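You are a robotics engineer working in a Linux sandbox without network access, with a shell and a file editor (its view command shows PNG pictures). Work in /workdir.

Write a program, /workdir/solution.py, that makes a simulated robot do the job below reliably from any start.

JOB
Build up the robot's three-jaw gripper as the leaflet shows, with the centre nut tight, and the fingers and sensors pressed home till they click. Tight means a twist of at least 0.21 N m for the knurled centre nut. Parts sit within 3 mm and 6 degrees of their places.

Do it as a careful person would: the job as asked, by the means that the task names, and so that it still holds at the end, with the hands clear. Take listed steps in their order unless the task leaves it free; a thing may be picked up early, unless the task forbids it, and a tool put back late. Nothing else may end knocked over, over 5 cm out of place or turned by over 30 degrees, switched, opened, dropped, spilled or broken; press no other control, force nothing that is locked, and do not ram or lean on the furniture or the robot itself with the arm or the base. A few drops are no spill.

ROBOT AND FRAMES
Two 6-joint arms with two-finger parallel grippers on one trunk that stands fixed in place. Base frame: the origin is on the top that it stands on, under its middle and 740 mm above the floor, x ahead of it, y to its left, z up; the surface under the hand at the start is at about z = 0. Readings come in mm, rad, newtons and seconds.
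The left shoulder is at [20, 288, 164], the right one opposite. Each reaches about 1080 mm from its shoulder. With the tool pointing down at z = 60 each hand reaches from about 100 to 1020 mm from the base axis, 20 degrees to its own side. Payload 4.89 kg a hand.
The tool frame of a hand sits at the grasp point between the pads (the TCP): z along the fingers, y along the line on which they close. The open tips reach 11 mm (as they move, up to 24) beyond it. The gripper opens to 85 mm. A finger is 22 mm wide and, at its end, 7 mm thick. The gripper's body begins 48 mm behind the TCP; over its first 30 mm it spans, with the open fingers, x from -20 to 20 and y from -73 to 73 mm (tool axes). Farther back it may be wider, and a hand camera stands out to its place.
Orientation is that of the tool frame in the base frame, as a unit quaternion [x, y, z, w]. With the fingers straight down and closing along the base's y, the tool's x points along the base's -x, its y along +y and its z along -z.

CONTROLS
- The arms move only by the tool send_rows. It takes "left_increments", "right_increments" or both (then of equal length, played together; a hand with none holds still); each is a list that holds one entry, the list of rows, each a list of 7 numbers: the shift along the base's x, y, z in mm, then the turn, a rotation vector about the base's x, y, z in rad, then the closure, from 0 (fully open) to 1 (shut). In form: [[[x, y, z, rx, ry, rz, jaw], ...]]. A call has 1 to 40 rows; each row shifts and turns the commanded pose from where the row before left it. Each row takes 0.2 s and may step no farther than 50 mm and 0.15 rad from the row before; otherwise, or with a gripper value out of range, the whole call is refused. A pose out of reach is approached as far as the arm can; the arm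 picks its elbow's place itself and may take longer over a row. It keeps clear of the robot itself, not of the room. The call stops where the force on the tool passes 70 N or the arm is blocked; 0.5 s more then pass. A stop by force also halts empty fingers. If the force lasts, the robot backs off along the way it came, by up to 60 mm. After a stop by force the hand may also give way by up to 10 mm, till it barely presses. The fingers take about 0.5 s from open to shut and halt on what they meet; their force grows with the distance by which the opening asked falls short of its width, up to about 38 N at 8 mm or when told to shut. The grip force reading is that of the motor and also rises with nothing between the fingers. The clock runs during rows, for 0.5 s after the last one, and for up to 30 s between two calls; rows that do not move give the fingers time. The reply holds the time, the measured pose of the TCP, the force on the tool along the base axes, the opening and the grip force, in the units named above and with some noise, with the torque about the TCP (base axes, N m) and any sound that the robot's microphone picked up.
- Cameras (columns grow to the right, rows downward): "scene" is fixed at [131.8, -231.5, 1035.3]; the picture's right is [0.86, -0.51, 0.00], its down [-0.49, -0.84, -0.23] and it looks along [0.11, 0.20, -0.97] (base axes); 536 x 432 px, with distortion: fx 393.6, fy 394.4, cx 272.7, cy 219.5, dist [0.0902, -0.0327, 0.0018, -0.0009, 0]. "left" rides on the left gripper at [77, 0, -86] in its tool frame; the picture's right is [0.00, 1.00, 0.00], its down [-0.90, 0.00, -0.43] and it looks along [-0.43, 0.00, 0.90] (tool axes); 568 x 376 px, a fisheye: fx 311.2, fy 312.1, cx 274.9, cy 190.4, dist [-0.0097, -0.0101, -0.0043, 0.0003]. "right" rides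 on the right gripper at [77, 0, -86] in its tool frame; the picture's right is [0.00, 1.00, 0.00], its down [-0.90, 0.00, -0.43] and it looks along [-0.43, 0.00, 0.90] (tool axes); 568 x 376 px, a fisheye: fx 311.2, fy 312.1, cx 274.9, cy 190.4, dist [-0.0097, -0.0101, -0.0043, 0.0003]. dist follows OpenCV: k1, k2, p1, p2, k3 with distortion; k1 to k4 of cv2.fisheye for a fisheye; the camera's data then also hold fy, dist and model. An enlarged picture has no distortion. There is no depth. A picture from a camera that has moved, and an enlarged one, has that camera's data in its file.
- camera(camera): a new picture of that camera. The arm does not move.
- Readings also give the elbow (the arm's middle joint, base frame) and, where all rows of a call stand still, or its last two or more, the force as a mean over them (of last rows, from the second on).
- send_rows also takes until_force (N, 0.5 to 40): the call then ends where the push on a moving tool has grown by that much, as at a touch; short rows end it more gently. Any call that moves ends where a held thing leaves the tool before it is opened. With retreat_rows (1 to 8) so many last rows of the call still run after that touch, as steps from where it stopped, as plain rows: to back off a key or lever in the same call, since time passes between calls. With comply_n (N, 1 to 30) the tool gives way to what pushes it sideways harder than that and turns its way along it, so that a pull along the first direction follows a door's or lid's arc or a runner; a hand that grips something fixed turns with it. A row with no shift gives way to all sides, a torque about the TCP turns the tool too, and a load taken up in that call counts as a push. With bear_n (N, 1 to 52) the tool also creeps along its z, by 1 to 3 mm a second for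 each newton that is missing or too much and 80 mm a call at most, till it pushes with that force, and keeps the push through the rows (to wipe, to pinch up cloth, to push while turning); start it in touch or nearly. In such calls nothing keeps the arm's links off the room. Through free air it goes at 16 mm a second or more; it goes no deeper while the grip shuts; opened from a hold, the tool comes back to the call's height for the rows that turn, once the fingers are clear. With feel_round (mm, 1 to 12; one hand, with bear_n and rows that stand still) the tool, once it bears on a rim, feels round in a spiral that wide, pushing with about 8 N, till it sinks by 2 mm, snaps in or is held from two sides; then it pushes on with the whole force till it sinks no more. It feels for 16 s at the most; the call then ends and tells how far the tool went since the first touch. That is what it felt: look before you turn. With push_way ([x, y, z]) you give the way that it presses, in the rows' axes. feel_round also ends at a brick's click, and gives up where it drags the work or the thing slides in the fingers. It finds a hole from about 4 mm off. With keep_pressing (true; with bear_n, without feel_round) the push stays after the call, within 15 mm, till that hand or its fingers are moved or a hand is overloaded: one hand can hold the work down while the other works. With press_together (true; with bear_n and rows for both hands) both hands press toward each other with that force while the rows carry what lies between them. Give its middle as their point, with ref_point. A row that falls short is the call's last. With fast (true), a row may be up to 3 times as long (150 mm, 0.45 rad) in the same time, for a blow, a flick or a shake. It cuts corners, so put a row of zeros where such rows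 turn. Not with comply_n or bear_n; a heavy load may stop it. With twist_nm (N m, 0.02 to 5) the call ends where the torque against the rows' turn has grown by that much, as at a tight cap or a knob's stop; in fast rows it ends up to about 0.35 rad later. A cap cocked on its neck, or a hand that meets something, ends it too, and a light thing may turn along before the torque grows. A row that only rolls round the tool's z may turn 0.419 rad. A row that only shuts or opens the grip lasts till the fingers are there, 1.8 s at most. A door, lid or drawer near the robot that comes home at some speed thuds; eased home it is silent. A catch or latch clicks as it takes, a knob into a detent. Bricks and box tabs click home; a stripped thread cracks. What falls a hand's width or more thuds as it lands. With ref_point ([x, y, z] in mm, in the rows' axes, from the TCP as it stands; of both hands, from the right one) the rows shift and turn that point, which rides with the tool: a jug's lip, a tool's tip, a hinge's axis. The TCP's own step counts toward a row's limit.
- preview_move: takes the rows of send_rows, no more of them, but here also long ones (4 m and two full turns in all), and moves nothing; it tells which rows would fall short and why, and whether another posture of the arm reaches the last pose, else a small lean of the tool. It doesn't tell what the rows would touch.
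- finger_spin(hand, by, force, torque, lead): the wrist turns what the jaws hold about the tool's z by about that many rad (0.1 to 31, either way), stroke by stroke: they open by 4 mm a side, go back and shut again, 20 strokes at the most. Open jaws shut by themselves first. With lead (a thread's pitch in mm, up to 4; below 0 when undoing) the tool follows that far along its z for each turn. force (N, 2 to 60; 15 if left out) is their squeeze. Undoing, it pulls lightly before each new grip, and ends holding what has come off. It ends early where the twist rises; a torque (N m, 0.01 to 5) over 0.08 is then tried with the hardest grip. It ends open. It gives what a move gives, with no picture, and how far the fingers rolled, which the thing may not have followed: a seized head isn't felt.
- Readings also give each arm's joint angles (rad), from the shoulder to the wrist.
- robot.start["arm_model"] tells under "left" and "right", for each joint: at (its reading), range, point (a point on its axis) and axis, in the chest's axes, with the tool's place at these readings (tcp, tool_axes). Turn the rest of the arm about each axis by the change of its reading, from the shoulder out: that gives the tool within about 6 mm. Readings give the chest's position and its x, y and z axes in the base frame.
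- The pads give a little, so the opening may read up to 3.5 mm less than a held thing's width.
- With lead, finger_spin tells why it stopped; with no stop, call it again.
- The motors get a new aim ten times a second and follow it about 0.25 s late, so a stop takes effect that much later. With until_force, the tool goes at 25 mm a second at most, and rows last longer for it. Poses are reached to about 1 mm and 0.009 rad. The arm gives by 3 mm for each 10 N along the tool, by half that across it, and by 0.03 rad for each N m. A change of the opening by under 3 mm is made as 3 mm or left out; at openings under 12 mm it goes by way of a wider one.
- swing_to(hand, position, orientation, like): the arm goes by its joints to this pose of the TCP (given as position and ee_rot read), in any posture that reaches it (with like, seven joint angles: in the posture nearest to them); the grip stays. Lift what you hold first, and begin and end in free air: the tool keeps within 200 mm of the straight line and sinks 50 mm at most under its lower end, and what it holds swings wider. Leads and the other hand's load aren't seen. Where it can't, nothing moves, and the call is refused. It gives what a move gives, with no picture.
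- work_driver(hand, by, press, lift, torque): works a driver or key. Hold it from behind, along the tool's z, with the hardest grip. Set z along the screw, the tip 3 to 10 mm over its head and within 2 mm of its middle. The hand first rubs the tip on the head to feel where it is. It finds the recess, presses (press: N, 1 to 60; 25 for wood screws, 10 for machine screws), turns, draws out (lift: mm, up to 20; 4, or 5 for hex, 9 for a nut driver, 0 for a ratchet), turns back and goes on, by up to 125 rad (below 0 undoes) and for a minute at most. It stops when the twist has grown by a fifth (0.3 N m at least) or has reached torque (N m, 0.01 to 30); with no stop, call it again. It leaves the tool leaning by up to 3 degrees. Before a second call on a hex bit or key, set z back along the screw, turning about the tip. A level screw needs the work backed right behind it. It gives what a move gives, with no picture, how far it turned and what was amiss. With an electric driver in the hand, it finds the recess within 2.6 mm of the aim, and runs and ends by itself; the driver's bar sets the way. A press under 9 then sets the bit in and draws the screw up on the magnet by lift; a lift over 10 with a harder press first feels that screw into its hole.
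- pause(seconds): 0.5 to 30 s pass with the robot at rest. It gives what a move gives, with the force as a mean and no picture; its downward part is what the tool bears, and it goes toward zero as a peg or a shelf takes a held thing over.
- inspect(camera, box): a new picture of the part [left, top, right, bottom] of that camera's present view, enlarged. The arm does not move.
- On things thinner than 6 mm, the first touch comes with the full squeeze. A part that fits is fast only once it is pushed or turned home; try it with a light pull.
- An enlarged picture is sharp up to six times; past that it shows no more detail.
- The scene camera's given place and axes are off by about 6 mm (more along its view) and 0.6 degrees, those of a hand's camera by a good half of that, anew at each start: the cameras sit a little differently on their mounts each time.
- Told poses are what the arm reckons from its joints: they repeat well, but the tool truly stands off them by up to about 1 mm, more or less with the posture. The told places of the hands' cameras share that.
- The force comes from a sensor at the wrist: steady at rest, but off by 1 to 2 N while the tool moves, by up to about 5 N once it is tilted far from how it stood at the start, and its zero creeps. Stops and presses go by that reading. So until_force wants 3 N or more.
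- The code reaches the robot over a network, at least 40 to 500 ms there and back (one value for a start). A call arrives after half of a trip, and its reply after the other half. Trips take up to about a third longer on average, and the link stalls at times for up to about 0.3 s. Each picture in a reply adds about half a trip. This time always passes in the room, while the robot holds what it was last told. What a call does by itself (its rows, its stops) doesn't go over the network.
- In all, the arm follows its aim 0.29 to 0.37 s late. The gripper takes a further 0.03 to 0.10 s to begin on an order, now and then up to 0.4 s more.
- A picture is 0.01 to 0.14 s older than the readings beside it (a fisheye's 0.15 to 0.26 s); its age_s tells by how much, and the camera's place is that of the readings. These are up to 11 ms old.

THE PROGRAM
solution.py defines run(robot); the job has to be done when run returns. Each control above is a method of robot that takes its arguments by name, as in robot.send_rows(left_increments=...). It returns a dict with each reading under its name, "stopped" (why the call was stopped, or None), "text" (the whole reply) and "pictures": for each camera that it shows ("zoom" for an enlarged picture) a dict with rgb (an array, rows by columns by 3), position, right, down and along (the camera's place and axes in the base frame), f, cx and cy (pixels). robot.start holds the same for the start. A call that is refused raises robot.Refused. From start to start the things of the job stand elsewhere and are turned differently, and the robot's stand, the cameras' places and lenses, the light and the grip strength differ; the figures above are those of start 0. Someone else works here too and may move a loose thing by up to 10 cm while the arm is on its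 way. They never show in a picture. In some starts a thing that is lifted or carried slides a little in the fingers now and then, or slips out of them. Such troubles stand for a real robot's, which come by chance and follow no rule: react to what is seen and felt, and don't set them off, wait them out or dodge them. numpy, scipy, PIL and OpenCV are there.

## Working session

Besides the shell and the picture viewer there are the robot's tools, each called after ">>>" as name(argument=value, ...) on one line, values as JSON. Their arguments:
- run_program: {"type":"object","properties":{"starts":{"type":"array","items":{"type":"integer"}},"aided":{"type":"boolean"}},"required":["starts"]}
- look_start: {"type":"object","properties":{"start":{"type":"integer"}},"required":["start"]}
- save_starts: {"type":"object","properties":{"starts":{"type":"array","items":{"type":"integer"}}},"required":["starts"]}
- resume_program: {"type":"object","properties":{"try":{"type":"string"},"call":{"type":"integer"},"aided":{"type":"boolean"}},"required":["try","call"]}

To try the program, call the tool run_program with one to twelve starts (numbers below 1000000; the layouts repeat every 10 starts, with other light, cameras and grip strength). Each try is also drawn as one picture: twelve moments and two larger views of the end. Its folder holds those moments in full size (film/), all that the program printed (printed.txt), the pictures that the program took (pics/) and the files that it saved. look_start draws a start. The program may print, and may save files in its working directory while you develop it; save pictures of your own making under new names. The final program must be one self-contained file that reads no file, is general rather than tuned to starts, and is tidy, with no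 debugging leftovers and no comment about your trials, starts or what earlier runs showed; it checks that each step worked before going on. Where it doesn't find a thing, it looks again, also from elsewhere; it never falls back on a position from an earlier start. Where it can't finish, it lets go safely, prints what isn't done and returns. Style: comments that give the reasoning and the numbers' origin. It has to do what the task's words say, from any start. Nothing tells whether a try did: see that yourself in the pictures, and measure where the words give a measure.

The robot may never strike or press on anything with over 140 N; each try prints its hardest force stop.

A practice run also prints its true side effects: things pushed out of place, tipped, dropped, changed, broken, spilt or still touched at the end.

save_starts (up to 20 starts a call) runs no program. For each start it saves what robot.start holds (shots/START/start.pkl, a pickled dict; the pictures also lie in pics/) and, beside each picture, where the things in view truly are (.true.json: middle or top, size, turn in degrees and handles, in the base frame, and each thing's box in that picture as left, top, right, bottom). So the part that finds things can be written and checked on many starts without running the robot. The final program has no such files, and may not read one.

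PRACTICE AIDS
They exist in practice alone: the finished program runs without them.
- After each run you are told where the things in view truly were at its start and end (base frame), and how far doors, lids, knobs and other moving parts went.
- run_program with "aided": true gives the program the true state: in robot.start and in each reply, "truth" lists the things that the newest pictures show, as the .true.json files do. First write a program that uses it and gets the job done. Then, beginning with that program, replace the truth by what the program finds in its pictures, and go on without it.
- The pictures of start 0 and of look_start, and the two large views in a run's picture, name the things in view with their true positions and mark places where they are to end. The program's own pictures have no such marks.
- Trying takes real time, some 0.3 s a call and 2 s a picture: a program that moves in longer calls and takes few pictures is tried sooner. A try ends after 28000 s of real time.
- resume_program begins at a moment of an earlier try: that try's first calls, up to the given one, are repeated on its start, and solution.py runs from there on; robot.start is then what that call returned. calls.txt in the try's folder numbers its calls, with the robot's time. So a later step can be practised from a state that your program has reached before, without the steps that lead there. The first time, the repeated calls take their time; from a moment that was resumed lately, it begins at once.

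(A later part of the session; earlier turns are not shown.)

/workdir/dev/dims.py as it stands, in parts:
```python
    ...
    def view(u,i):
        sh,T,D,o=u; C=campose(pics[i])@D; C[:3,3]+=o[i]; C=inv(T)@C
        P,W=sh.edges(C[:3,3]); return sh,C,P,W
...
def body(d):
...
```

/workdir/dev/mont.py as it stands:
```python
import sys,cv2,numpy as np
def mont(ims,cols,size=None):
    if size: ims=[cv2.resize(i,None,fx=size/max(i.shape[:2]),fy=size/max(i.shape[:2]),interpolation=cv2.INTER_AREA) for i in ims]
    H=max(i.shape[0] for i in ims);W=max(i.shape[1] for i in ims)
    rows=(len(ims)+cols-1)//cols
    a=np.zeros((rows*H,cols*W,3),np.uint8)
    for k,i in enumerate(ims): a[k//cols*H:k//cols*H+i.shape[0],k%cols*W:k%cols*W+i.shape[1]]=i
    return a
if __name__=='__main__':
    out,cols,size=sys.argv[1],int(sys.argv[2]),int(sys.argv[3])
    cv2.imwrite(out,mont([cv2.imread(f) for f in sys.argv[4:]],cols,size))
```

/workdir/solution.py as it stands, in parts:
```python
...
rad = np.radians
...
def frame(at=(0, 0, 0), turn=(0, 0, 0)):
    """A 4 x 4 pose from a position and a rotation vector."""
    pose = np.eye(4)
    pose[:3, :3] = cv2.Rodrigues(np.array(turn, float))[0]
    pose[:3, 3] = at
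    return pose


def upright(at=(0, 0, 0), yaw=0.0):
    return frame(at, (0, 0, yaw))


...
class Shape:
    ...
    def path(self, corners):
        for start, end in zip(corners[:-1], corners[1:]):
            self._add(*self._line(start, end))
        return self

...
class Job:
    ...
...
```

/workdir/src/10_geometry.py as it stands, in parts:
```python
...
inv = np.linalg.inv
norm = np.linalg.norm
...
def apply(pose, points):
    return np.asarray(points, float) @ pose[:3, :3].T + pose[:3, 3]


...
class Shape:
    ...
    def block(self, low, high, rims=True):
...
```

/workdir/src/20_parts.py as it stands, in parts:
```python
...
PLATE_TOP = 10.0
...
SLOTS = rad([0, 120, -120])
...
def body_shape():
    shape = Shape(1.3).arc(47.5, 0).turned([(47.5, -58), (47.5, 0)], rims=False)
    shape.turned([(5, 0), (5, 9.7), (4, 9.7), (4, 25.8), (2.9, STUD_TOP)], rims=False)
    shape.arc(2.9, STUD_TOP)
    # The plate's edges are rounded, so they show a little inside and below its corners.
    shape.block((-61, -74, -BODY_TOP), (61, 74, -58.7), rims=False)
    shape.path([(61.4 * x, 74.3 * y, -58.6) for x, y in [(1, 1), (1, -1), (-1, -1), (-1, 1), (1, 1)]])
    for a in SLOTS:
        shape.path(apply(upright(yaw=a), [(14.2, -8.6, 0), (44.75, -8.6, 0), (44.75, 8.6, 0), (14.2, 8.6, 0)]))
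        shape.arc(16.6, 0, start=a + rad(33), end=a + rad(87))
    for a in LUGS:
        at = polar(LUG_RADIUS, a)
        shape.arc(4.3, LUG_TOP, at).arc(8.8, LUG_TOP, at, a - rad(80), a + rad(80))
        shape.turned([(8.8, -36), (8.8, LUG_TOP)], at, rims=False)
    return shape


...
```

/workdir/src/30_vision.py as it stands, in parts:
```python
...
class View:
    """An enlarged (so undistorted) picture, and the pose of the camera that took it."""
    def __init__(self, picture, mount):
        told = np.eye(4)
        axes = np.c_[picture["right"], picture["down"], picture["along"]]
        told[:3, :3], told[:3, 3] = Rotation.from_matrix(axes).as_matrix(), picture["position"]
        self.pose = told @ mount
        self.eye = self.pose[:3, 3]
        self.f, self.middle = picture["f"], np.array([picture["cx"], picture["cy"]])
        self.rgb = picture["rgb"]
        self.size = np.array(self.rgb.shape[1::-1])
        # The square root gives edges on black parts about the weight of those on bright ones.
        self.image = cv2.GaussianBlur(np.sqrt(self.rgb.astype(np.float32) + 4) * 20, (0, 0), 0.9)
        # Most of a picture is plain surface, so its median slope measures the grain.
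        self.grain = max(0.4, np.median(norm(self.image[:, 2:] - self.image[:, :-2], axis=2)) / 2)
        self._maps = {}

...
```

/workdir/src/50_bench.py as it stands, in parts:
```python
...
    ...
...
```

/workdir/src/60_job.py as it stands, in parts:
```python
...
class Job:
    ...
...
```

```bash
        for _ in range(3):
            miss = (apply(pose, (0, 0, 35)) - apply(self.pose, (0, 0, 35)))[:2]
            if norm(miss) < 0.55:
                break
            self.send([[*miss.tolist(), 0, 0, 0, 0, self.closure]] + self.rest(1))

    def lower(self, depth, pace, force):
        """Goes straight down until it touches. Returns whether it did."""
        return bool(self.send(self.rows([raised(self.pose, -depth)], pace, 0.1), until_force=force)["stopped"])

    def press(self, force, **options):
        """Bears down, then eases off by the arm's stated give: 0.3 mm for each N, half that across."""
        self.send(self.rest(2 if options else 12), bear_n=force, push_way=[0, 0, -1], **options)
        log('    pressed', ps(self.pose), self.reading("contact_force"))  #DEV
        for _ in range(3):
            load = self.reading("contact_force")
            if norm(load) < 7:
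                break
            self.send([[*(load * (0.1, 0.1, 0.27)).tolist(), 0, 0, 0, self.closure]] + self.rest(1))
            log('    eased', ps(self.pose), self.reading("contact_force"))  #DEV

    def aim_opening(self, opening):
        self.closure = float(np.clip(1 - opening / 85, 0, 1))

    def open_to(self, opening):
        self.aim_opening(opening)
        self.send(self.rest(3))

'''+s[j:]
open('src/40_arm.py','w').write(s)
E
cat > src/50_bench.py <<'E'

# ---------------------------------------------------------------- what is on the bench

class Bench:
    """Where everything is, as last seen."""

    def __init__(self, feet):
        self.feet = feet
        self.body = None        # its pose, as the arm at work reckons it
        self.fitted = []        # (kind, pose on the body)
        self.loose = []
        # The robot's trunk and the feet of its arms, as they show from above.
        self.furniture = Shape(1.0).block((-120, -55, 0), (90, 55, 200), rims=False)
        for foot in feet:
            self.furniture.turned([(77, 0), (77, 240)], foot, rims=False)

    def things(self, but=None):
        """Shapes and poses of the assembly and the loose parts."""
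        return ([(BODY, self.body)] + [(kind.shape, self.body @ at) for kind, at in self.fitted if at is not but]
                + [(part.kind.shape, part.pose) for part in self.loose if part is not but])

    def gap(self, points, but=None):
        near = [(shape, at) for shape, at in self.things(but) if norm(points - at[:3, 3], axis=1).min() < 160]
        return min(shape.gap(apply(inv(at), points)) for shape, at in near + [(self.furniture, np.eye(4))])

    def clearance(self, pose, opening, but=None):
        """How far a hand at this pose stays from the bench and all that is on it."""
        points = apply(pose, hand_points(round(opening)))
        return min(self.gap(points, but), 3 * points[:, 2].min())

    def crowding(self, pose):
        """How near the camera and the wrist come to the robot itself: 0 if they are far."""
        bulk = apply(pose, [(77, 0, -86), WRIST])[:, :2]
        return sum((1 - norm(bulk - post, axis=1) / 220).clip(0).sum() for post in (*self.feet, (0, 0)))

    def open_at(self, point):
        """Whether a point is on the part of the bench that lies open before the robot."""
        return (0 < point[0] < 560 and abs(point[1]) < 560
                and self.furniture.gap(np.array([[point[0], point[1], 1.0]])) > 8)

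    def find_fixtures(self, views):
        """Finds the body roughly, by its blue plate, and fences off the leaflet's stand behind it."""
        masks = [colour_masks(view) for view in views]
        plates = []
        for view, mask in zip(views, masks):
            # The body and its label cut the plate into pieces; closing the mask joins them.
            blue = cv2.morphologyEx(mask["blue"].astype(np.uint8), cv2.MORPH_CLOSE, np.ones((51, 51), np.uint8))
            for _, rim in patches(view, blue, (4000, 25000), PLATE_TOP):
                middle, sides, _ = cv2.minAreaRect(rim)
                if self.open_at(middle) and min(norm(middle - foot) for foot in self.feet) > 200:
                    plates.append((norm(np.sort(sides) - (122, 148)), middle))
        if not plates:
            raise Setback("the gripper's body was not found")
        self.body = upright((*min(plates)[1], BODY_TOP))
        for view, mask in zip(views, masks):
            for _, rim in patches(view, mask["grey"], (9000, np.inf), 0):
                for post in rim[::25]:
                    if self.body[0, 3] + 130 < post[0] < 580:
                        self.furniture.turned([(15, 0), (15, 130)], post + (10, 0), rims=False)

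    def sight(self, view, middle, radius, close):
        """Renews what is known within radius of a point. From close by, shapes are fitted too."""
        self.loose = [part for part in self.loose if norm(part.heart[:2] - middle[:2]) > radius]
        masks, seen = colour_masks(view), []
        assembly = self.things()[:1 + len(self.fitted)]
        for kinds in ([BLOCK], [SENSOR], [COVER], [RING], [JAW], [NUT, FINGER]):
            for pixel, rim in patches(view, masks[kinds[0].colour], kinds[0].areas, PLATE_TOP + 2):
                spot = np.r_[rim.mean(0), PLATE_TOP + 2]
                others = assembly + [(part.kind.shape, part.pose) for part in seen]
                # A patch on a thing that is known already is a piece of that thing.
                if (norm(spot[:2] - middle[:2]) > radius + 15 or not self.open_at(spot)
                        or any(shape.hides(apply(inv(at), [spot - (0, 0, 2)]), apply(inv(at), view.eye), -0.5)[0]
                               for shape, at in (assembly if SENSOR in kinds else others))):
                    continue
                if close:
                    off_plate = (np.abs(apply(inv(self.body), spot)[:2]) - (61, 74)).max()
                    floors = [0.0] * int(off_plate > -8) + [PLATE_TOP] * int(off_plate < 8)
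                    seen.append(identify(view, kinds, pixel, floors, others))
                else:
                    # The nut is 28 mm across, a finger 15.
                    kind = kinds[0] if min(cv2.minAreaRect(rim)[1]) > 22 else kinds[-1]
                    heart = view.on_plane(pixel, kind.heart + (0, 0, kind.stands))
                    along = cv2.fitLine(rim, cv2.DIST_L2, 0, 0.01, 0.01)[:2, 0]
                    seen.append(Part(kind, upright(heart - kind.heart, np.arctan2(along[1], along[0]))))
        log('  sight', [(p.kind.name, p.heart.round().tolist(), round(np.degrees(tilt_of(p.pose))), bool(p.sure)) for p in seen])  #DEV
        overlay('sight', view, *[(p.kind.shape, p.pose, []) for p in seen])  #DEV
        self.loose = seen + [old for old in self.loose
                             if not any(new.kind.areas == old.kind.areas and norm(new.heart - old.heart) < 22
                                        for new in seen)]
        return seen

E
cat > src/60_job.py <<'E'

# ---------------------------------------------------------------- ways to hold a part

SLANT = rad(35)     # at this lean the camera still stays 25 mm above the TCP
SPARE = 11.0        # the fingers open this much wider than the part to go round it


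def holds(part):
    """Ways to take a part as it rests: (tool pose in the part's frame, width, the way up it is to end)."""
    kind, up, axis = part.kind, part.pose[2, :3], np.array([0, 0, 1.0])
    if up[2] > 0.7:
        for side, width in enumerate(kind.widths):
            for spin in around(kind.folds or 12) + np.pi + side * np.pi / 2:
                for lean in rad([0, -16, 16]):
                    # A leaning fingertip, 22 mm wide, hangs lower by one corner.
                    tips = tool((0, 0, kind.tips + 11 * abs(np.sin(lean))), spin, lean)
                    yield tips @ frame((kind.aside, 0, -tip_reach(width))), width, axis
        return
    # A fallen part is taken at a slant, so that a quarter turn about the line on which the
    # fingers close brings it from its head onto its side, or from its side onto its foot.
    if up[2] < -0.7:
        turns = [(-axis, polar(1, a)) for a in around(12)]
    else:
        a = np.arctan2(up[1], up[0])
        turns = [(polar(1, a - wrapped(a, np.pi / 2) if kind.folds else a), axis)]
    for old, new in turns:
        across = np.cross(old, new)
        width = kind.extent(across) + kind.extent(-across)
        for slant, facing in ((SLANT, 1), (np.pi / 2 - SLANT, -1)):
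            back = new * np.cos(slant) + old * np.sin(slant)
            for air in (2.5, 5):
                tips = (old * (air + 11 * np.cos(slant) - kind.extent(-old))
                        + new * (kind.waist + 11 * (np.sin(slant) - np.sin(SLANT)) - kind.extent(-new)))
                hold = frame(tips + back * tip_reach(width))
                hold[:3, :3] = np.c_[np.cross(back, -facing * across), -facing * across, -back]
                yield hold, width, new


# ---------------------------------------------------------------- the job

class Job:
    def __init__(self, robot):
        self.link = Link(robot)
        self.arms = [Arm(self.link, "left"), Arm(self.link, "right")]
        self.bench = Bench([arm.foot for arm in self.arms])
        self.arm = None         # the arm at work; the other one is parked
        self.load = None        # the part in its hand, with its pose in the tool frame

    # ---- getting about

    @staticmethod
    def gate(arm):
        """A pose in free air between an arm's park and the bench."""
        return tool((380, arm.sign * 240, 550))

    def park(self, arm):
        """Folded high over the trunk, an arm leaves the other one the whole bench and overlooks it."""
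        route = [at_height(arm.pose, 240)] if arm.pose[2, 3] < 230 else []
        arm.move(*route, self.gate(arm), tool((40, arm.sign * 145, 700), lean=rad(-5)), pace=45)

    def use(self, arm):
        """Brings that arm to the bench and parks the other; with None, parks both."""
        if arm is self.arm:
            return
        if self.arm:
            self.park(self.arm)
        self.arm = arm
        if arm:
            if arm.body is not None:
                self.bench.body = arm.body
            above = tool((*self.bench.body[:2, 3], 300))
            arm.move(self.gate(arm), tool(above[:3, 3], arm.heading(above)), pace=45)

    def over(self, pose):
        """The pose at travelling height. A held sensor reaches 60 mm below the TCP; it has to
        clear the assembly (121 mm high) or, away from that, the other parts (59 mm)."""
        return at_height(pose, np.interp(norm(pose[:2, 3] - self.bench.body[:2, 3]), (150, 260), (205, 150)))

    def route(self, goal):
        """A way up, across and down to the goal that the arm can go, or None."""
        start, end = self.over(self.arm.pose), self.over(goal)
        way, hub = (end - start)[:2, 3], self.bench.body[:2, 3]
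        nearest = start[:2, 3] + way * np.clip((hub - start[:2, 3]) @ way / (way @ way + 1e-6), 0, 1)
        for stop in (nearest, hub):
            # The hand does its turning at the stop, where it is highest and farthest from the robot.
            turning = [self.over(frame((*(stop - pose[:2, 3]), 0)) @ pose) for pose in (start, end)]
            route = [start, *turning, end, goal]
            if self.arm.reaches(*route):
                return route
        return None

    def choose(self, options):
        """Of (cost, tool pose, ...) options, the cheapest that the arm can get to, and the way there."""
        def cost(option):
            roll = self.arm.roll(option[1])
            return (option[0] + 2 * self.bench.crowding(option[1]) + 0.05 * abs(roll)
                    + 0.1 * abs(roll - self.arm.roll(self.arm.pose)))

        for option in sorted(options, key=cost)[:20]:
            route = self.route(option[1])
            if route:
                return route, option
        return None, None

    # ---- finding things

    def overviews(self):
        """A picture of each half of the bench from the parked hands."""
        self.use(None)
        return [arm.look([(x, arm.sign * y, 0) for x in (0, 560) for y in (-80, 500)], 0) for arm in self.arms]

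    def survey(self, views):
        self.bench.loose = []
        for view in views:
            known, self.bench.loose = self.bench.loose, []
            self.bench.sight(view, np.zeros(2), np.inf, close=False)
            self.bench.loose = known + [part for part in self.bench.loose if not any(
                old.kind.areas == part.kind.areas and norm(old.heart - part.heart) < 10 + part.kind.radius
                for old in known)]

    def calibrate(self, arm):
        """Looks at the body from four sides, and fits its pose and the camera's true seat together."""
        self.use(arm)
        middle = apply(self.bench.body, (0, 0, -8))
        views, poses = [], []
        for roll, lean, distance in ((-125, 0, 200), (-40, -22, 210), (45, 22, 240), (125, 0, 200)):
            turn = tool((0, 0, 0), arm.heading(tool(middle)) + rad(roll), rad(lean))
            camera = turn @ arm.camera
            arm.move(frame(middle - camera[:3, 2] * distance - camera[:3, 3]) @ turn)
            view = arm.look(middle, 75)
            guesses = poses[:1] or [self.bench.body @ upright(yaw=a) for a in around(120)]
            pose, share = locate(view, BODY, guesses, 25, (3, 3, 3, 0.01, 0.01, 0.05))
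            log('  cal', ps(pose), round(share, 2))  #DEV
            if share > 0.6:
                views.append(view)
                poses.append(pose)
        if len(views) < 3:
            raise Setback("the gripper's body was not recognised")
        rough = upright((*np.mean([pose[:2, 3] for pose in poses], axis=0), BODY_TOP), yaw_of(poses[0]))

        def posed(x, i):
            # The camera's seat, the body's pose, and a little for each posture's own error.
            camera = views[i].pose
            return (camera @ inv(frame(x[:3], x[3:6])) @ inv(camera)
                    @ frame(x[10 + 3 * i:13 + 3 * i]) @ rough @ upright(x[6:9], x[9]))

        x, share = fit(views, BODY, posed, [4] * 3 + [0.008] * 3 + [5, 5, 0.4, 0.05] + [0.25] * 3 * len(views),
                       start=poses)
        if share < 0.6:
            raise Setback("the pictures of the body do not agree")
        arm.mount = arm.mount @ frame(x[:3], x[3:6])
        arm.body = self.bench.body = rough @ upright(x[6:9], x[9])
        log(arm.side, 'mount', ps(arm.mount), 'body', ps(arm.body), share, x[10:])  #DEV

    def examine(self, spot):
        """Looks closely at what is around a spot. Returns None if the arm can't get there."""
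        height = self.over(tool(spot))[2, 3]
        poses = [tool((*spot[:2], 0), yaw, lean) @ frame((0, 0, -height / np.cos(lean)))
                 for yaw in around(12) for lean in rad([0, -16])]
        route, _ = self.choose([(tilt_of(pose @ DOWN), pose) for pose in poses])
        if not route:
            return None
        self.arm.aim_opening(60)
        self.arm.move(*route)
        return self.bench.sight(self.arm.look(spot, 95), spot, 65, close=True)

    def fetch(self, kind):
        """Takes a part of this kind from the bench. Returns the way up that it is to be put down."""
        for renew in (None, self.overviews, self.overviews):
            if renew:
                self.survey(renew())
            likely = [part for part in self.bench.loose
                      if part.kind is kind or (not part.sure and part.kind.areas == kind.areas)]
            likely.sort(key=lambda part: (part.kind is not kind, norm(part.heart - self.bench.body[:3, 3])))
            for spot in [part.heart for part in likely if renew or part.kind is kind]:
                # An arm is cramped within about 330 mm of its own foot.
                for arm in sorted(self.arms, key=lambda arm: (norm(spot[:2] - arm.foot) < 330, arm is not self.arm,
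                                                              -norm(spot[:2] - arm.foot))):
                    self.use(arm)
                    seen = self.examine(spot)
                    if seen is None:
                        continue
                    found = [part for part in seen if part.kind is kind and part.sure]
                    if not found:
                        break
                    up = self.take(min(found, key=lambda part: norm(part.heart - spot)))
                    if up is not None:
                        return up
        raise Setback(f"no {kind.name} was found within reach")

    # ---- taking and leaving parts

    def take(self, part):
        """Picks a part up. Returns the way up that it is to end, or None if the arm can't get at it."""
        arm, kind, options = self.arm, part.kind, []
        for hold, width, up in holds(part):
            room = self.bench.clearance(part.pose @ hold, width + SPARE, but=part)
            if room > 0.5:
                awkward = 3 * tilt_of(hold @ DOWN) + 3 * (width != kind.widths[0]) - min(room, 10) / 5
                options.append((awkward, part.pose @ hold, hold, width, up))
        route, option = self.choose(options)
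        if not route:
            return None
        _, goal, hold, width, up = option
        arm.aim_opening(width + SPARE)
        arm.move(*route[:-1], raised(goal, 50))
        # It may have been moved meanwhile, so it is measured once more just before it is gripped.
        view = arm.look(apply(part.pose, kind.skin), 10)
        others = self.bench.things(but=part) + [arm.hand()]
        part.pose, share = locate(view, kind.shape, [part.pose], 5, resting(part.pose), others)
        log(kind.name, arm.side, 'table', ps(part.pose), round(share, 2), 'hold', ps(hold @ DOWN))  #DEV
        overlay('table', view, (kind.shape, part.pose, others))  #DEV
        if share < SURE - 0.1:
            raise Setback(f"the {kind.name} is no longer where it was")
        goal = part.pose @ hold
        arm.move(raised(goal, 32), pace=15)
        arm.line_up(goal)
        arm.lower(arm.pose[2, 3] - goal[2, 3], 5, 8)
        if arm.pose[2, 3] > goal[2, 3] + 3:
            raise Setback(f"the fingers met something above the {kind.name}")
        held = inv(arm.pose) @ part.pose
        arm.open_to(0)
        log('  gripped', arm.opening, arm.reading('gripper_force'), arm.reading('contact_force'), ps(inv(goal) @ arm.pose))  #DEV
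        if abs(arm.opening - width + 1) > 3.5:
            arm.open_to(max(width, arm.opening) + SPARE)
            raise Setback(f"the {kind.name} was not caught properly")
        self.bench.loose.remove(part)
        self.load = Part(kind, held)
        arm.move(raised(arm.pose, 25), pace=8)
        return up

    def feel_load(self):
        if self.arm.opening < 2:
            raise Setback(f"the {self.load.kind.name} has slipped out")

    def see_load(self, view):
        """Measures how the part sits in the fingers, where it may have slid down or swung."""
        self.feel_load()
        arm, kind, hand = self.arm, self.load.kind, [self.arm.hand()]
        pads = arm.pose @ frame((0, 0, tip_reach(arm.opening) - 5))
        known = arm.pose @ self.load.pose
        # Distance along the line of sight is seen least well, so a slide is believed only if it fits better.
        pose, share = locate(view, kind.shape, [known], 2.5, (1.5, 1.5, 0.4, 0.01, 0.03, 0.02), hand, pads, pads[:3, 2])
        guesses = [raised(pads @ frame(turn=(0, swing, 0)) @ inv(pads) @ known, -slide)
                   for swing in rad(np.arange(-24, 25, 6)) for slide in np.arange(-6, 16, 3)]
        slid, slid_share = locate(view, kind.shape, guesses, 7, (2, 1.5, 2, 0.01, 0.1, 0.05), hand, pads, pads[:3, 2])
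        log('  in hand', ps(inv(known) @ pose), round(share, 2), '| slid', ps(inv(known) @ slid), round(slid_share, 2), arm.opening)  #DEV
        if slid_share > share + 0.06:
            pose, share = slid, slid_share
        overlay('hand', view, (kind.shape, pose, hand))  #DEV
        if share > SURE - 0.1:
            self.load.pose = inv(arm.pose) @ pose

    def let_go(self):
        """Opens just wide enough and draws the hand straight up. Returns where the part was left."""
        arm, part = self.arm, Part(self.load.kind, self.arm.pose @ self.load.pose)
        arm.open_to(arm.opening + 7)
        self.load = None
        arm.move(raised(arm.pose, 50), pace=12)
        return part

    def set_down(self, up):
        """Puts the load on a free spot of the bench, with that side of it up."""
        arm, kind = self.arm, self.load.kind
        now = arm.pose @ self.load.pose
        level = frame(turn=Rotation.align_vectors([[0, 0, 1]], [now[:3, :3] @ up])[0].as_rotvec()) @ frame(turn=rotvec(now))
        spots = sorted(((x, y, kind.extent(-up)) for x in range(150, 401, 50) for y in range(-250, 251, 50)),
                       key=lambda spot: norm(spot - now[:3, 3]))
        free = (spot for spot in spots if norm(spot[:2] - arm.foot) > 330
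                and self.bench.gap(np.array([spot])) > kind.radius + 35)
        poses = [upright(spot, yaw) @ level @ inv(self.load.pose) for spot in islice(free, 6) for yaw in around(12)]
        route, _ = self.choose([(0, pose) for pose in poses
                                if self.bench.clearance(raised(pose, 3), arm.opening + SPARE) > 5])
        if not route:
            raise Setback(f"there is no room to put the {kind.name} down")
        goal = route[-1] @ self.load.pose
        arm.move(*route[:-1], raised(route[-1], 30))
        self.see_load(arm.look(apply(arm.pose @ self.load.pose, kind.skin), 12))
        arm.move(raised(goal, 12) @ inv(self.load.pose), pace=12)
        arm.lower(15, 1.2, 4)
        self.bench.loose.append(self.let_go())

    # ---- fitting parts

    def seat_options(self, seat):
        """Tool poses that bring the load to its seat with room for the hand."""
        kind, options = self.load.kind, []
        place = self.bench.body @ seat
        if not kind.folds:
            # A round part's own turn is of no account: start with the camera outboard of the seat.
            place = place @ upright(yaw=np.pi - yaw_of(inv(self.load.pose) @ DOWN))
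        for spin in around(kind.folds or 24):
            pose = place @ upright(yaw=spin) @ inv(self.load.pose)
            room = self.bench.clearance(raised(pose, 3), self.arm.opening + 7)
            # From outboard nothing on the body stands between the camera and a seat off the middle.
            inboard = 1 + np.cos(yaw_of(pose @ DOWN) - yaw_of(self.bench.body @ seat))
            if room > 0:
                options.append((inboard * (norm(seat[:2, 3]) > 1) - min(room, 2), pose))
        return options

    def see_seat(self, view, seat):
        """Where the seat is, measured in the same picture as the load."""
        arm, bench = self.arm, self.bench
        near = [arm.hand(), (self.load.kind.shape, arm.pose @ self.load.pose)]
        body, share = refine(view, BODY, bench.body, (0.4, 0.4, 0.2, 0.001, 0.001, 0.002), bench.things()[1:] + near)
        log('  body', ps(inv(bench.body) @ body), round(share, 2))  #DEV
        items = [(BODY, body, bench.things()[1:] + near)]  #DEV
        place = (body if share > SURE else bench.body) @ seat
        if self.load.kind is FINGER:
            # A jaw has over 1 mm of play along its slot, so the finger is aimed at the pin itself.
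            at = min((at for kind, at in bench.fitted if kind is JAW), key=lambda at: norm((at - seat)[:2, 3]))
            jaw, share = locate(view, JAW.shape, [bench.body @ at], 2.5, (1, 1, 0.2, 0.002, 0.002, 0.02),
                                bench.things(but=at) + near)
            log('  jaw', ps(inv(bench.body @ at) @ jaw), round(share, 2))  #DEV
            items.append((JAW.shape, jaw, bench.things(but=at) + near))  #DEV
            if share > SURE - 0.1:
                place[:2, 3] = jaw[:2, 3]
        overlay('seat', view, *items)  #DEV
        return place

    def height(self, place):
        """How far the load's underside is above its place."""
        self.feel_load()
        return (self.arm.pose @ self.load.pose)[2, 3] - place[2, 3]

    def insert(self, seat):
        """From above the seat: measures, lowers the load in and feels whether it is home."""
        arm, kind = self.arm, self.load.kind
        view = arm.look(np.vstack([apply(arm.pose @ self.load.pose, kind.skin),
                                   apply(self.bench.body @ seat, [(0, 0, kind.enter)])]), 14)
        self.see_load(view)
        place = self.see_seat(view, seat)
        goal = place @ inv(self.load.pose)
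        arm.move(raised(goal, kind.enter + 12), pace=10)
        if not arm.lower(9, 3, 5):
            arm.line_up(raised(goal, kind.enter + 3))
            log('  lined', ps(inv(place) @ arm.pose @ self.load.pose))  #DEV
            arm.lower(kind.enter + 7, 2, 5)
        log('  touch', ps(inv(place) @ arm.pose @ self.load.pose), arm.reading('contact_force'), 'call', DBG['calls'])  #DEV
        if kind is NUT:
            return self.tighten(place)
        self.link.heard = ""
        # Push fits take up to 24 N; the other parts drop in by themselves once they are over their place.
        force = 30 if kind.clicks else 10
        if kind.clicks and self.height(place) < kind.enter - 3:
            arm.press(force)
        elif kind.clicks or self.height(place) > 2.5:
            arm.press(force, feel_round=2.5)
        log('  end', ps(inv(place) @ arm.pose @ self.load.pose), arm.reading('contact_force'), self.link.heard)  #DEV
        return self.height(place) < 2.5

    def tighten(self, place):
        arm = self.arm
        for _ in range(6):
            reply = self.link.call("finger_spin", hand=arm.side, by=31, force=20, torque=0.3, lead=1.25)
            log('  spin', ps(inv(place) @ arm.pose @ self.load.pose), arm.reading('contact_force'), arm.reading('moment'), arm.opening)  #DEV
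            truth(self.link, 'knurled')  #DEV
            if "twist" in reply["text"] or reply["stopped"]:
                break
        return True

    def check(self, kind, seat):
        """Looks whether the part sits in its place, well within the job's 3 mm and 6 degrees."""
        place = self.bench.body @ seat
        view = self.arm.look(apply(place, kind.skin), 14)
        # The body is modelled solid, so it would hide all that sits down in its slots.
        others = self.bench.things()[int(kind in (RING, JAW)):] + [self.arm.hand()]
        pose, share = locate(view, kind.shape, [raised(place, z) for z in range(0, 13, 3)], 2,
                             (0.7, 0.7, 1.5, 0.02, 0.02, 0.03), others)
        log('  seated', ps(inv(place) @ pose), round(share, 2))  #DEV
        overlay('seated', view, (kind.shape, pose, others))  #DEV
        truth(self.link, kind.name)  #DEV
        self.bench.fitted.append((kind, seat))

    def fit_part(self, kind, seat):
        up = self.fetch(kind)
        arm = self.arm
        route, _ = self.choose(self.seat_options(seat) if up[2] > 0.5 else [])
        if not route:
            self.set_down(up)
            raise Setback(f"the {kind.name} had to be put down for a better hold")
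        seat = inv(self.bench.body) @ route[-1] @ self.load.pose
        for route in (route[:-1], [], []):
            arm.move(*route, raised(self.bench.body @ seat, kind.enter + 22) @ inv(self.load.pose))
            if self.insert(seat):
                break
        else:
            raise Setback(f"the {kind.name} does not go in")
        self.let_go()
        self.check(kind, seat)

    def recover(self):
        """Gets the hand empty and up in free air."""
        if self.load and self.arm.opening < 2:
            self.load = None
        if self.load:
            self.set_down(np.array([0, 0, 1.0]))
        if self.arm:
            self.arm.move(self.over(self.arm.pose))

    def prepare(self):
        for arm in self.arms:
            self.park(arm)
        views = self.overviews()
        self.bench.find_fixtures(views)
        self.survey(views)
        for arm in self.arms:
            self.calibrate(arm)

    def attempt(self, step, *arguments):
        for _ in range(5):
            try:
                step(*arguments)
                return True
            except Setback as setback:
                print(f"Setback: {setback}")
                log('SETBACK', setback); truth(self.link, arguments[0].name if arguments else '', True)  #DEV
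                self.recover()
        return False


def run(robot):
    job = Job(robot)
    job.attempt(job.prepare)
    for kind, seat in STEPS:
        snapshot(job)  #DEV
        if not job.attempt(job.fit_part, kind, seat):
            break
    job.use(None)
    print(len(job.bench.fitted), "fitted")
E
python3 - <<'E'
s=open('/workdir/src/30_vision.py').read()
s=s.replace('''def fit(views, shape, posed, sigma, others=(), reaches=(0.8, 0.5, 0.3, 0.2, 0.2)):''','''def fit(views, shape, posed, sigma, others=(), reaches=(0.8, 0.5, 0.3, 0.2, 0.2), start=()):''')
s=s.replace('''    sigma is how far each x is expected to be from 0. Returns x and the share of the
    shape's edge points that found their edge."""''','''    sigma is how far each x is expected to be from 0. It begins at 0, or as near as it can
    to the start poses. Returns x and the share of the edge points that found their edge."""''')
s=s.replace('''    for reach in reaches:
        slopes,''','''    if len(start):
        x = least_squares(lambda x: np.concatenate(
            [x / sigma] + [apply(posed(x, i) - pose, shape.points[::40]).ravel() for i, pose in enumerate(start)]),
            x, x_scale=sigma).x
    for reach in reaches:
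        slopes,''')
open('/workdir/src/30_vision.py','w').write(s)
s=open('/workdir/src/10_geometry.py').read()
s=s.replace("from scipy.spatial","from scipy.optimize import least_squares\nfrom scipy.spatial")
open('/workdir/src/10_geometry.py','w').write(s)
E
cat > dev/hooks.py <<'E'

# ======== dev hooks
import pickle, time, re
np.set_printoptions(precision=2, suppress=True, linewidth=200)
DBG={'n':0,'calls':0,'truth':None,'t0':time.time(),'prev':0}
def log(*a):
    with open('log.txt','a') as f: print(*a,file=f)
_call=Link.call
def _dbg_call(self,control,**a):
    DBG['calls']+=1
    r=_call(self,control,**a)
    if r.get('truth'): DBG['truth']=r['truth']
    if control=='preview_move' and 'fall short' in r['text']:
        m=re.search(r'\(row \d+: ([^;]*)',r['text']); log('      preview:',m.group(1) if m else r['text'][:200])
    if control=='inspect': DBG['pic']=(r['pictures']['zoom'],a)
    if 'left_position' in r and control not in ('preview_move','inspect','camera'):
        extra=[l for l in r['text'].split('\n') if not l.startswith(('t:','left_','right_','chest','left joints','right joints','head pan'))]
        txt=' | '.join(extra)[:520]
        if extra and not (len(extra)==1 and 'as much as was asked' in txt): log('   #%d t=%.0f %s: %s'%(DBG['calls'],r['t'],control,txt))
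    return r
Link.call=_dbg_call
def truth(link,name,scene=False):
    if 'truth' not in link.robot.start: return
    if scene or name=='knurled': link.call('camera',camera='scene' if scene else DBG['job'].arm.side)
    log('  truth',[(t['centre'],t['foot_top_z'],t['yaw'],t['tilt']) for t in DBG['truth'] if name in t['name']])
def snapshot(job):
    DBG['job']=job
    log('=== step',len(job.bench.fitted),'call',DBG['calls'],'t=%.0f real=%.0f'%(job.link.now['t'],time.time()-DBG['t0']))
    b=job.bench
    pickle.dump(dict(call=DBG['calls'],arm=job.arm and job.arm.side,arms={a.side:(a.mount,a.body,a.closure,a.camera) for a in job.arms},body=b.body,cones=b.furniture.cones,
        fitted=[(k.name,p) for k,p in b.fitted],loose=[(p.kind.name,p.pose,p.sure) for p in b.loose]),open('snap%02d.pkl'%len(b.fitted),'wb'))
def overlay(name,view,*items):
    im=np.ascontiguousarray(view.rgb[:,:,::-1])
    for shape,pose,others in items:
        pts,px,n=view.outline(shape,pose,others)
        if len(px)==0: continue
        w=max(.2*view.scale(pose[:3,3]),1.9)
        d,s=view.nearest_edges(px,n,w)
        for p,ok in zip(px,(abs(d)<.6*w)&(s>.5)):
            cv2.circle(im,(int(round(p[0]*16)),int(round(p[1]*16))),14,(0,255,0) if ok else (0,0,255),-1,cv2.LINE_AA,4)
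    cv2.putText(im,'%d %s'%(DBG['calls'],name),(4,22),0,.8,(0,255,255),2)
    cv2.imwrite('o%04d_%s.jpg'%(DBG['calls'],name.replace(' ','_')),im)
def ps(T): return '%s r%s'%(T[:3,3].round(1),np.degrees(rotvec(T)).round(1))
E
cat > mk.sh <<'E'
#!/bin/bash
# ./mk.sh            -> final build (DEV lines stripped);  ./mk.sh dev/hooks.py [more] -> dev build
cd /workdir
if [ $# -eq 0 ]; then cat src/*.py | grep -v '#DEV$' > solution.py; else cat src/*.py "$@" > solution.py; fi
python3 -m py_compile solution.py
E
./mk.sh dev/hooks.py && cat > dev/t_survey.py <<'E'
import sys,os,pickle,json,time; sys.path.insert(0,'/workdir'); os.chdir('/tmp')
from solution import *
import solution
for s in range(10,20):
    d=pickle.load(open(f'/workdir/runs/010_start{s}/survey.pkl','rb'))
    views=[View(d[k],np.eye(4)) for k in ('left','right')]
    j=Job.__new__(Job); j.bench=Bench([np.array([60,420.]),np.array([60,-420.])]); t=time.time()
    j.bench.find_fixtures(views); j.survey(views)
    print(s,j.bench.body[:2,3].round(),len(j.bench.furniture.cones),[(p.kind.name.split()[-1],*p.heart[:2].round().astype(int).tolist()) for p in j.bench.loose],round(time.time()-t,1))
t=time.time(); print(len(hand_points(30)), j.bench.clearance(tool((200,100,40)),30), time.time()-t)
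t=time.time(); print(j.bench.clearance(tool((200,100,40)),30), time.time()-t)
for k in (FINGER,JAW,NUT):
  for r in k.rests()[1:]:
    for h,w,u in list(holds(Part(k,r)))[:4:2]:
        g=r@h; print(k.name,ps(r),'w',round(w,1),'tool z',g[:3,2],'x',g[:3,0],'cam',apply(g,(77,0,-86)),'min z',apply(g,hand_points(round(w)))[:,2].min().round(1),'upright minz',(apply(h,hand_points(round(w)))@u).min().round(1),np.linalg.det(h).round(2))
E
python3 dev/t_survey.py
```

```text
10 [256. -46.] 37 [('block', 90, 292), ('sensor', 90, 312), ('sensor', 86, 268), ('ring', 162, 11), ('jaw', 324, 218), ('jaw', 317, 158), ('jaw', 195, 129), ('finger', 204, 22), ('nut', 148, 186), ('cover', 233, -178), ('finger', 287, -324), ('finger', 176, -274), ('finger', 136, -149)] 0.6
11 [268. -48.] 34 [('block', 138, 234), ('sensor', 145, 212), ('sensor', 127, 252), ('ring', 146, -26), ('jaw', 268, 89), ('jaw', 226, 144), ('jaw', 178, 35), ('finger', 204, 11), ('finger', 202, -111), ('nut', 123, 111), ('finger', 44, 507), ('cover', 294, -245), ('finger', 306, -351), ('finger', 215, -370), ('finger', 204, -164)] 0.7
12 [260.  -6.] 37 [('block', 192, 305), ('sensor', 192, 325), ('sensor', 189, 281), ('ring', 236, 87), ('jaw', 252, 171), ('jaw', 206, 188), ('jaw', 159, 146), ('nut', 105, 116), ('cover', 193, -134), ('finger', 317, -211), ('finger', 298, -254), ('finger', 219, -359)] 0.7
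13 [262. -59.] 34 [('block', 113, 248), ('sensor', 114, 224), ('sensor', 107, 268), ('cover', 372, -129), ('ring', 147, 37), ('jaw', 383, 264), ('jaw', 347, 148), ('jaw', 300, -1), ('jaw', 291, 93), ('finger', 309, 23), ('nut', 100, 117), ('finger', 35, 508), ('finger', 292, -411), ('finger', 235, -224), ('finger', 107, -328)] 0.7
14 [257.   6.] 34 [('block', 127, 251), ('sensor', 135, 229), ('sensor', 116, 269), ('ring', 169, 127), ('jaw', 372, 201), ('jaw', 298, 143), ('jaw', 204, 236), ('finger', 275, 81), ('nut', 248, 188), ('finger', 206, 68), ('finger', 206, -54), ('cover', 337, -180), ('finger', 288, -316), ('finger', 219, -188), ('finger', 182, -246)] 0.6
15 [265.  -7.] 30 [('block', 182, 316), ('sensor', 188, 329), ('sensor', 164, 292), ('cover', 254, -109), ('ring', 204, 100), ('jaw', 375, 88), ('jaw', 367, 254), ('jaw', 281, 167), ('nut', 241, 177), ('finger', 40, 506), ('finger', 353, -334), ('finger', 218, -246), ('finger', 113, -202)] 0.6
16 [251.   8.] 31 [('block', 106, 220), ('sensor', 107, 197), ('sensor', 100, 240), ('ring', 110, 65), ('jaw', 339, 92), ('jaw', 259, 238), ('jaw', 216, 250), ('finger', 248, 84), ('nut', 208, 167), ('cover', 330, -189), ('jaw', 303, -54), ('finger', 233, -183), ('finger', 152, -299), ('finger', 99, -117)] 0.6
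17 [261.   7.] 40 [('block', 163, 304), ('sensor', 168, 281), ('sensor', 155, 323), ('cover', 366, -52), ('ring', 199, 146), ('jaw', 378, 99), ('jaw', 313, 128), ('jaw', 239, 332), ('nut', 345, 256), ('finger', 210, 69), ('finger', 260, -143), ('finger', 265, -75), ('finger', 169, -374), ('finger', 72, -144)] 0.7
18 [252.   1.] 36 [('block', 142, 289), ('sensor', 143, 266), ('sensor', 138, 310), ('cover', 319, -122), ('ring', 200, 134), ('jaw', 373, 273), ('jaw', 340, 159), ('jaw', 255, 102), ('nut', 203, 253), ('jaw', 309, 56), ('jaw', 304, -52), ('finger', 228, -165), ('finger', 176, -364), ('finger', 95, -166)] 0.6
19 [253.   4.] 31 [('block', 184, 311), ('sensor', 190, 323), ('sensor', 165, 286), ('cover', 389, -129), ('ring', 153, 166), ('jaw', 380, 139), ('jaw', 336, 301), ('jaw', 313, -55), ('jaw', 309, 53), ('jaw', 205, 194), ('nut', 88, 143), ('finger', 314, -322), ('finger', 151, -216), ('finger', 86, -282)] 0.6
3312 7.195368098001033 0.021942138671875
7.195368098001033 0.019581317901611328
gripper finger [0.  0.  7.5] r[ -0. -90.  -0.] w 15.0 tool z [ 0.82  0.   -0.57] x [-0.57  0.   -0.82] cam [-142.96    0.     11.66] min z -16.4 upright minz 2.2 1.0
gripper finger [0.  0.  7.5] r[ -0. -90.  -0.] w 15.0 tool z [ 0.57  0.   -0.82] x [0.82 0.   0.57] cam [-11.35   0.   143.27] min z 2.5 upright minz -16.7 1.0
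base jaw [ 0.   0.  12.9] r[ -0. -90.  -0.] w 15.8 tool z [ 0.82  0.   -0.57] x [-0.57  0.   -0.82] cam [-142.95    0.     11.65] min z -16.4 upright minz 2.2 1.0
base jaw [ 0.   0.  12.9] r[ -0. -90.  -0.] w 15.8 tool z [ 0.57  0.   -0.82] x [0.82 0.   0.57] cam [-11.34   0.   143.25] min z 2.5 upright minz -16.7 1.0
base jaw [0.  0.  7.9] r[-69.3 -69.3  69.3] w 25.8 tool z [ 0.82 -0.   -0.57] x [-0.57 -0.   -0.82] cam [-142.61   -0.     11.42] min z -16.6 upright minz 2.2 1.0
base jaw [0.  0.  7.9] r[-69.3 -69.3  69.3] w 25.8 tool z [ 0.57 -0.   -0.82] x [ 0.82 -0.    0.57] cam [-11.11  -0.   142.92] min z 2.5 upright minz -16.9 1.0
centre nut [ 0.  0. 18.] r[  0. 180.   0.] w 27.6 tool z [ 0.82  0.   -0.57] x [-0.57  0.   -0.82] cam [-128.72    0.     11.35] min z -16.7 upright minz -11.6 1.0
centre nut [ 0.  0. 18.] r[  0. 180.   0.] w 27.6 tool z [ 0.57  0.   -0.82] x [0.82 0.   0.57] cam [  2.76   0.   142.83] min z 2.5 upright minz -30.8 1.0
centre nut [ 0.   0.  13.8] r[ -0. -90.  -0.] w 27.6 tool z [ 0.82  0.   -0.57] x [-0.57  0.   -0.82] cam [-142.52    0.     11.35] min z -16.7 upright minz 2.2 1.0
centre nut [ 0.   0.  13.8] r[ -0. -90.  -0.] w 27.6 tool z [ 0.57  0.   -0.82] x [0.82 0.   0.57] cam [-11.04   0.   142.83] min z 2.5 upright minz -17.0 1.0
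```

```bash
cd /workdir && cat > dev/t_plate.py <<'E'
import sys,os,pickle,json,time; sys.path.insert(0,'/workdir');sys.path.insert(0,'/workdir/dev'); os.chdir('/tmp')
from solution import *
from mont import mont
mount=frame((-1.83,3.62,-2.33),rad([0,-.1,-.2])); body=upright((260.4,-48.93,68.07))
ims=[]
for n in ('006','008','011','016'):
    j=json.load(open(f'/workdir/runs/008_start10/pics/{n}_zoom.json')); j['rgb']=cv2.imread(f'/workdir/runs/008_start10/pics/{n}_zoom.png')[:,:,::-1]
    if n=='006': print({k:v for k,v in j.items() if k!='rgb'})
    ims.append(j['rgb'][:,:,::-1].copy())
cv2.imwrite('/workdir/v/m.jpg',mont(ims,2))
E
python3 dev/t_plate.py
```

```text
{'position': [253.8, 31.2, 232.5], 'right': [0.9976, 0.069, 0.0004], 'down': [0.0622, -0.9019, 0.4275], 'along': [0.0299, -0.4264, -0.904], 'f': 675.9, 'cx': 284.9, 'cy': 286.2, 'age_s': 0.211}
```

View /workdir/v/m.jpg

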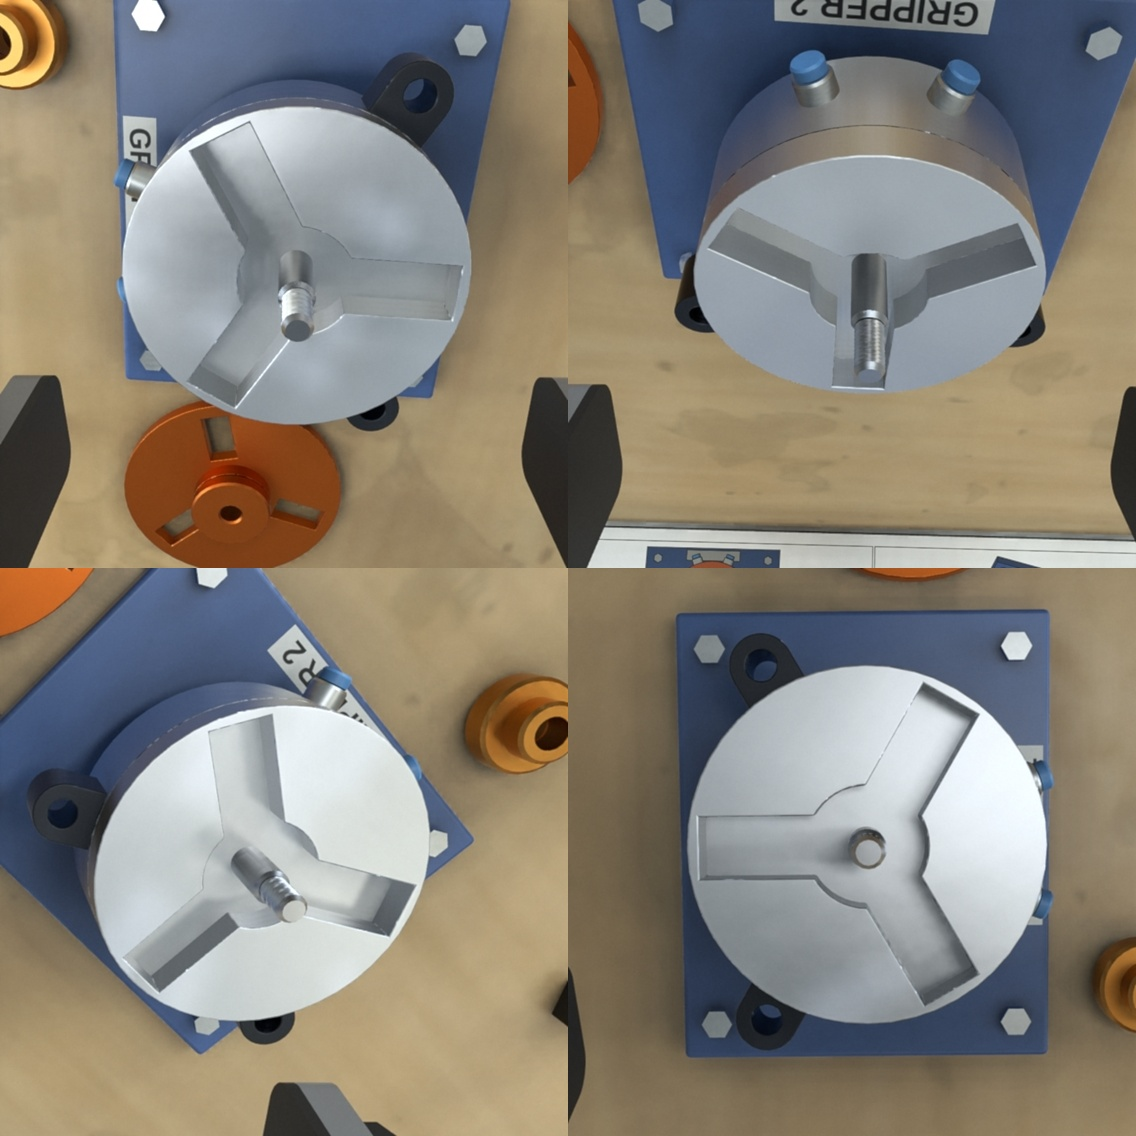

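```bash
cd /workdir && python3 - <<'E'
def sub(f,*pairs):
    s=open(f).read()
    for a,b in pairs:
        assert s.count(a)==1,(f,a,s.count(a))
        s=s.replace(a,b)
    open(f,'w').write(s)
open('dev/sub.py','w').write('''def sub(f,*pairs):
    f='/workdir/'+f
    s=open(f).read()
    for a,b in pairs:
        assert s.count(a)==1,(f,a,s.count(a))
        s=s.replace(a,b)
    open(f,'w').write(s)
def between(f,a,b,new):
    f='/workdir/'+f
    s=open(f).read(); i=s.index(a); j=s.index(b,i+1) if b else len(s)
    open(f,'w').write(s[:i]+new+s[j:])
''')
sub('src/20_parts.py',('''    for a in SLOTS:
        shape.path(apply(upright(yaw=a), [(14.2''','''    # Bolt heads, label and air fittings: in the way, and not to be taken for loose parts.
    for side in (-1, 1):
        for x in (-50, 50):
            shape.block((x - 7, side * 55, -58), (x + 7, side * 69, -54), rims=False)
        shape.block((-57, side * 12, -40), (-43, side * 25, -28), rims=False)
    shape.block((-60, -31, -58), (-46, 31, -55.5), rims=False)
    for a in SLOTS:
        shape.path(apply(upright(yaw=a), [(14.2'''))
sub('src/50_bench.py',("[spot - (0, 0, 2)]","[spot]"),("abs(point[1]) < 560","abs(point[1]) < 490"),
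('''        return seen
''','''        return seen

    def survey(self, views):
        """Renews all that is known. Where views overlap, the nearer one counts."""
        seen = [(norm(part.heart - view.eye), part) for view in views
                for part in self.sight(view, np.zeros(2), np.inf, close=False)]
        self.loose = []
        for _, part in sorted(seen, key=lambda entry: entry[0]):
            if not any(old.kind.areas == part.kind.areas and norm(old.heart - part.heart) < 10 + part.kind.radius
                       for old in self.loose):
                self.loose.append(part)
'''),
('''                    off_plate = (np.abs(apply(inv(self.body), spot)[:2]) - (61, 74)).max()
                    floors = [0.0] * int(off_plate > -8) + [PLATE_TOP] * int(off_plate < 8)
''','''                    floors = [0.0] * int(self.off_plate(spot) > -8) + [PLATE_TOP] * int(self.off_plate(spot) < 8)
'''),
('''    def find_fixtures(''','''    def off_plate(self, point):
        return (np.abs(apply(inv(self.body), point)[:2]) - (61, 74)).max()

    def find_fixtures('''))
s=open('src/60_job.py').read(); i=s.index('    def survey('); j=s.index('    def calibrate(')
open('src/60_job.py','w').write(s[:i]+s[j:])
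sub('src/60_job.py',("np.c_[np.cross(back, -facing * across), -facing * across, -back]","np.c_[np.cross(back, facing * across), facing * across, -back]"),
("self.survey(renew())","self.bench.survey(renew())"),
('''        self.survey(views)
        for arm in self.arms:
            self.calibrate(arm)
''','''        for arm in self.arms:
            self.calibrate(arm)
        self.bench.survey([View(view.picture, arm.mount) for view, arm in zip(views, self.arms)])
'''),
("likely.sort(key=lambda part: (part.kind is not kind, norm(part.heart - self.bench.body[:3, 3])))",
 "likely.sort(key=lambda part: (part.kind is not kind, self.bench.off_plate(part.heart) < 0,\n                                          self.bench.off_plate(part.heart)))"))
sub('src/30_vision.py',('''        self.rgb = picture["rgb"]
''','''        self.picture, self.rgb = picture, picture["rgb"]
'''))
E
sed -i 's/j.survey(views)/j.bench.survey(views)/' dev/t_survey.py; ./mk.sh dev/hooks.py && python3 dev/t_survey.py | tail -n 12 | cut -c1-330
```

```text
3312 5.587137518932098 0.021232128143310547
5.587137518932098 0.019855976104736328
gripper finger [0.  0.  7.5] r[ -0. -90.  -0.] w 15.0 tool z [ 0.82  0.   -0.57] x [0.57 0.   0.82] cam [-54.63   0.   137.81] min z 2.5 upright minz 2.2 1.0
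gripper finger [0.  0.  7.5] r[ -0. -90.  -0.] w 15.0 tool z [ 0.57  0.   -0.82] x [-0.82  0.   -0.57] cam [-137.5     0.     54.93] min z 2.5 upright minz 2.2 1.0
base jaw [ 0.   0.  12.9] r[ -0. -90.  -0.] w 15.8 tool z [ 0.82  0.   -0.57] x [0.57 0.   0.82] cam [-54.61   0.   137.8 ] min z 2.5 upright minz 2.2 1.0
base jaw [ 0.   0.  12.9] r[ -0. -90.  -0.] w 15.8 tool z [ 0.57  0.   -0.82] x [-0.82  0.   -0.57] cam [-137.49    0.     54.92] min z 2.5 upright minz 2.2 1.0
base jaw [0.  0.  7.9] r[-69.3 -69.3  69.3] w 25.8 tool z [ 0.82 -0.   -0.57] x [0.57 0.   0.82] cam [-54.28   0.   137.57] min z 2.5 upright minz 2.2 1.0
base jaw [0.  0.  7.9] r[-69.3 -69.3  69.3] w 25.8 tool z [ 0.57 -0.   -0.82] x [-0.82  0.   -0.57] cam [-137.26   -0.     54.59] min z 2.5 upright minz 2.2 1.0
centre nut [ 0.  0. 18.] r[  0. 180.   0.] w 27.6 tool z [ 0.82  0.   -0.57] x [0.57 0.   0.82] cam [-40.39   0.   137.5 ] min z 2.5 upright minz -11.6 1.0
centre nut [ 0.  0. 18.] r[  0. 180.   0.] w 27.6 tool z [ 0.57  0.   -0.82] x [-0.82  0.   -0.57] cam [-123.39    0.     54.49] min z 2.5 upright minz -11.6 1.0
centre nut [ 0.   0.  13.8] r[ -0. -90.  -0.] w 27.6 tool z [ 0.82  0.   -0.57] x [0.57 0.   0.82] cam [-54.19   0.   137.5 ] min z 2.5 upright minz 2.2 1.0
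centre nut [ 0.   0.  13.8] r[ -0. -90.  -0.] w 27.6 tool z [ 0.57  0.   -0.82] x [-0.82  0.   -0.57] cam [-137.19    0.     54.49] min z 2.5 upright minz 2.2 1.0
```

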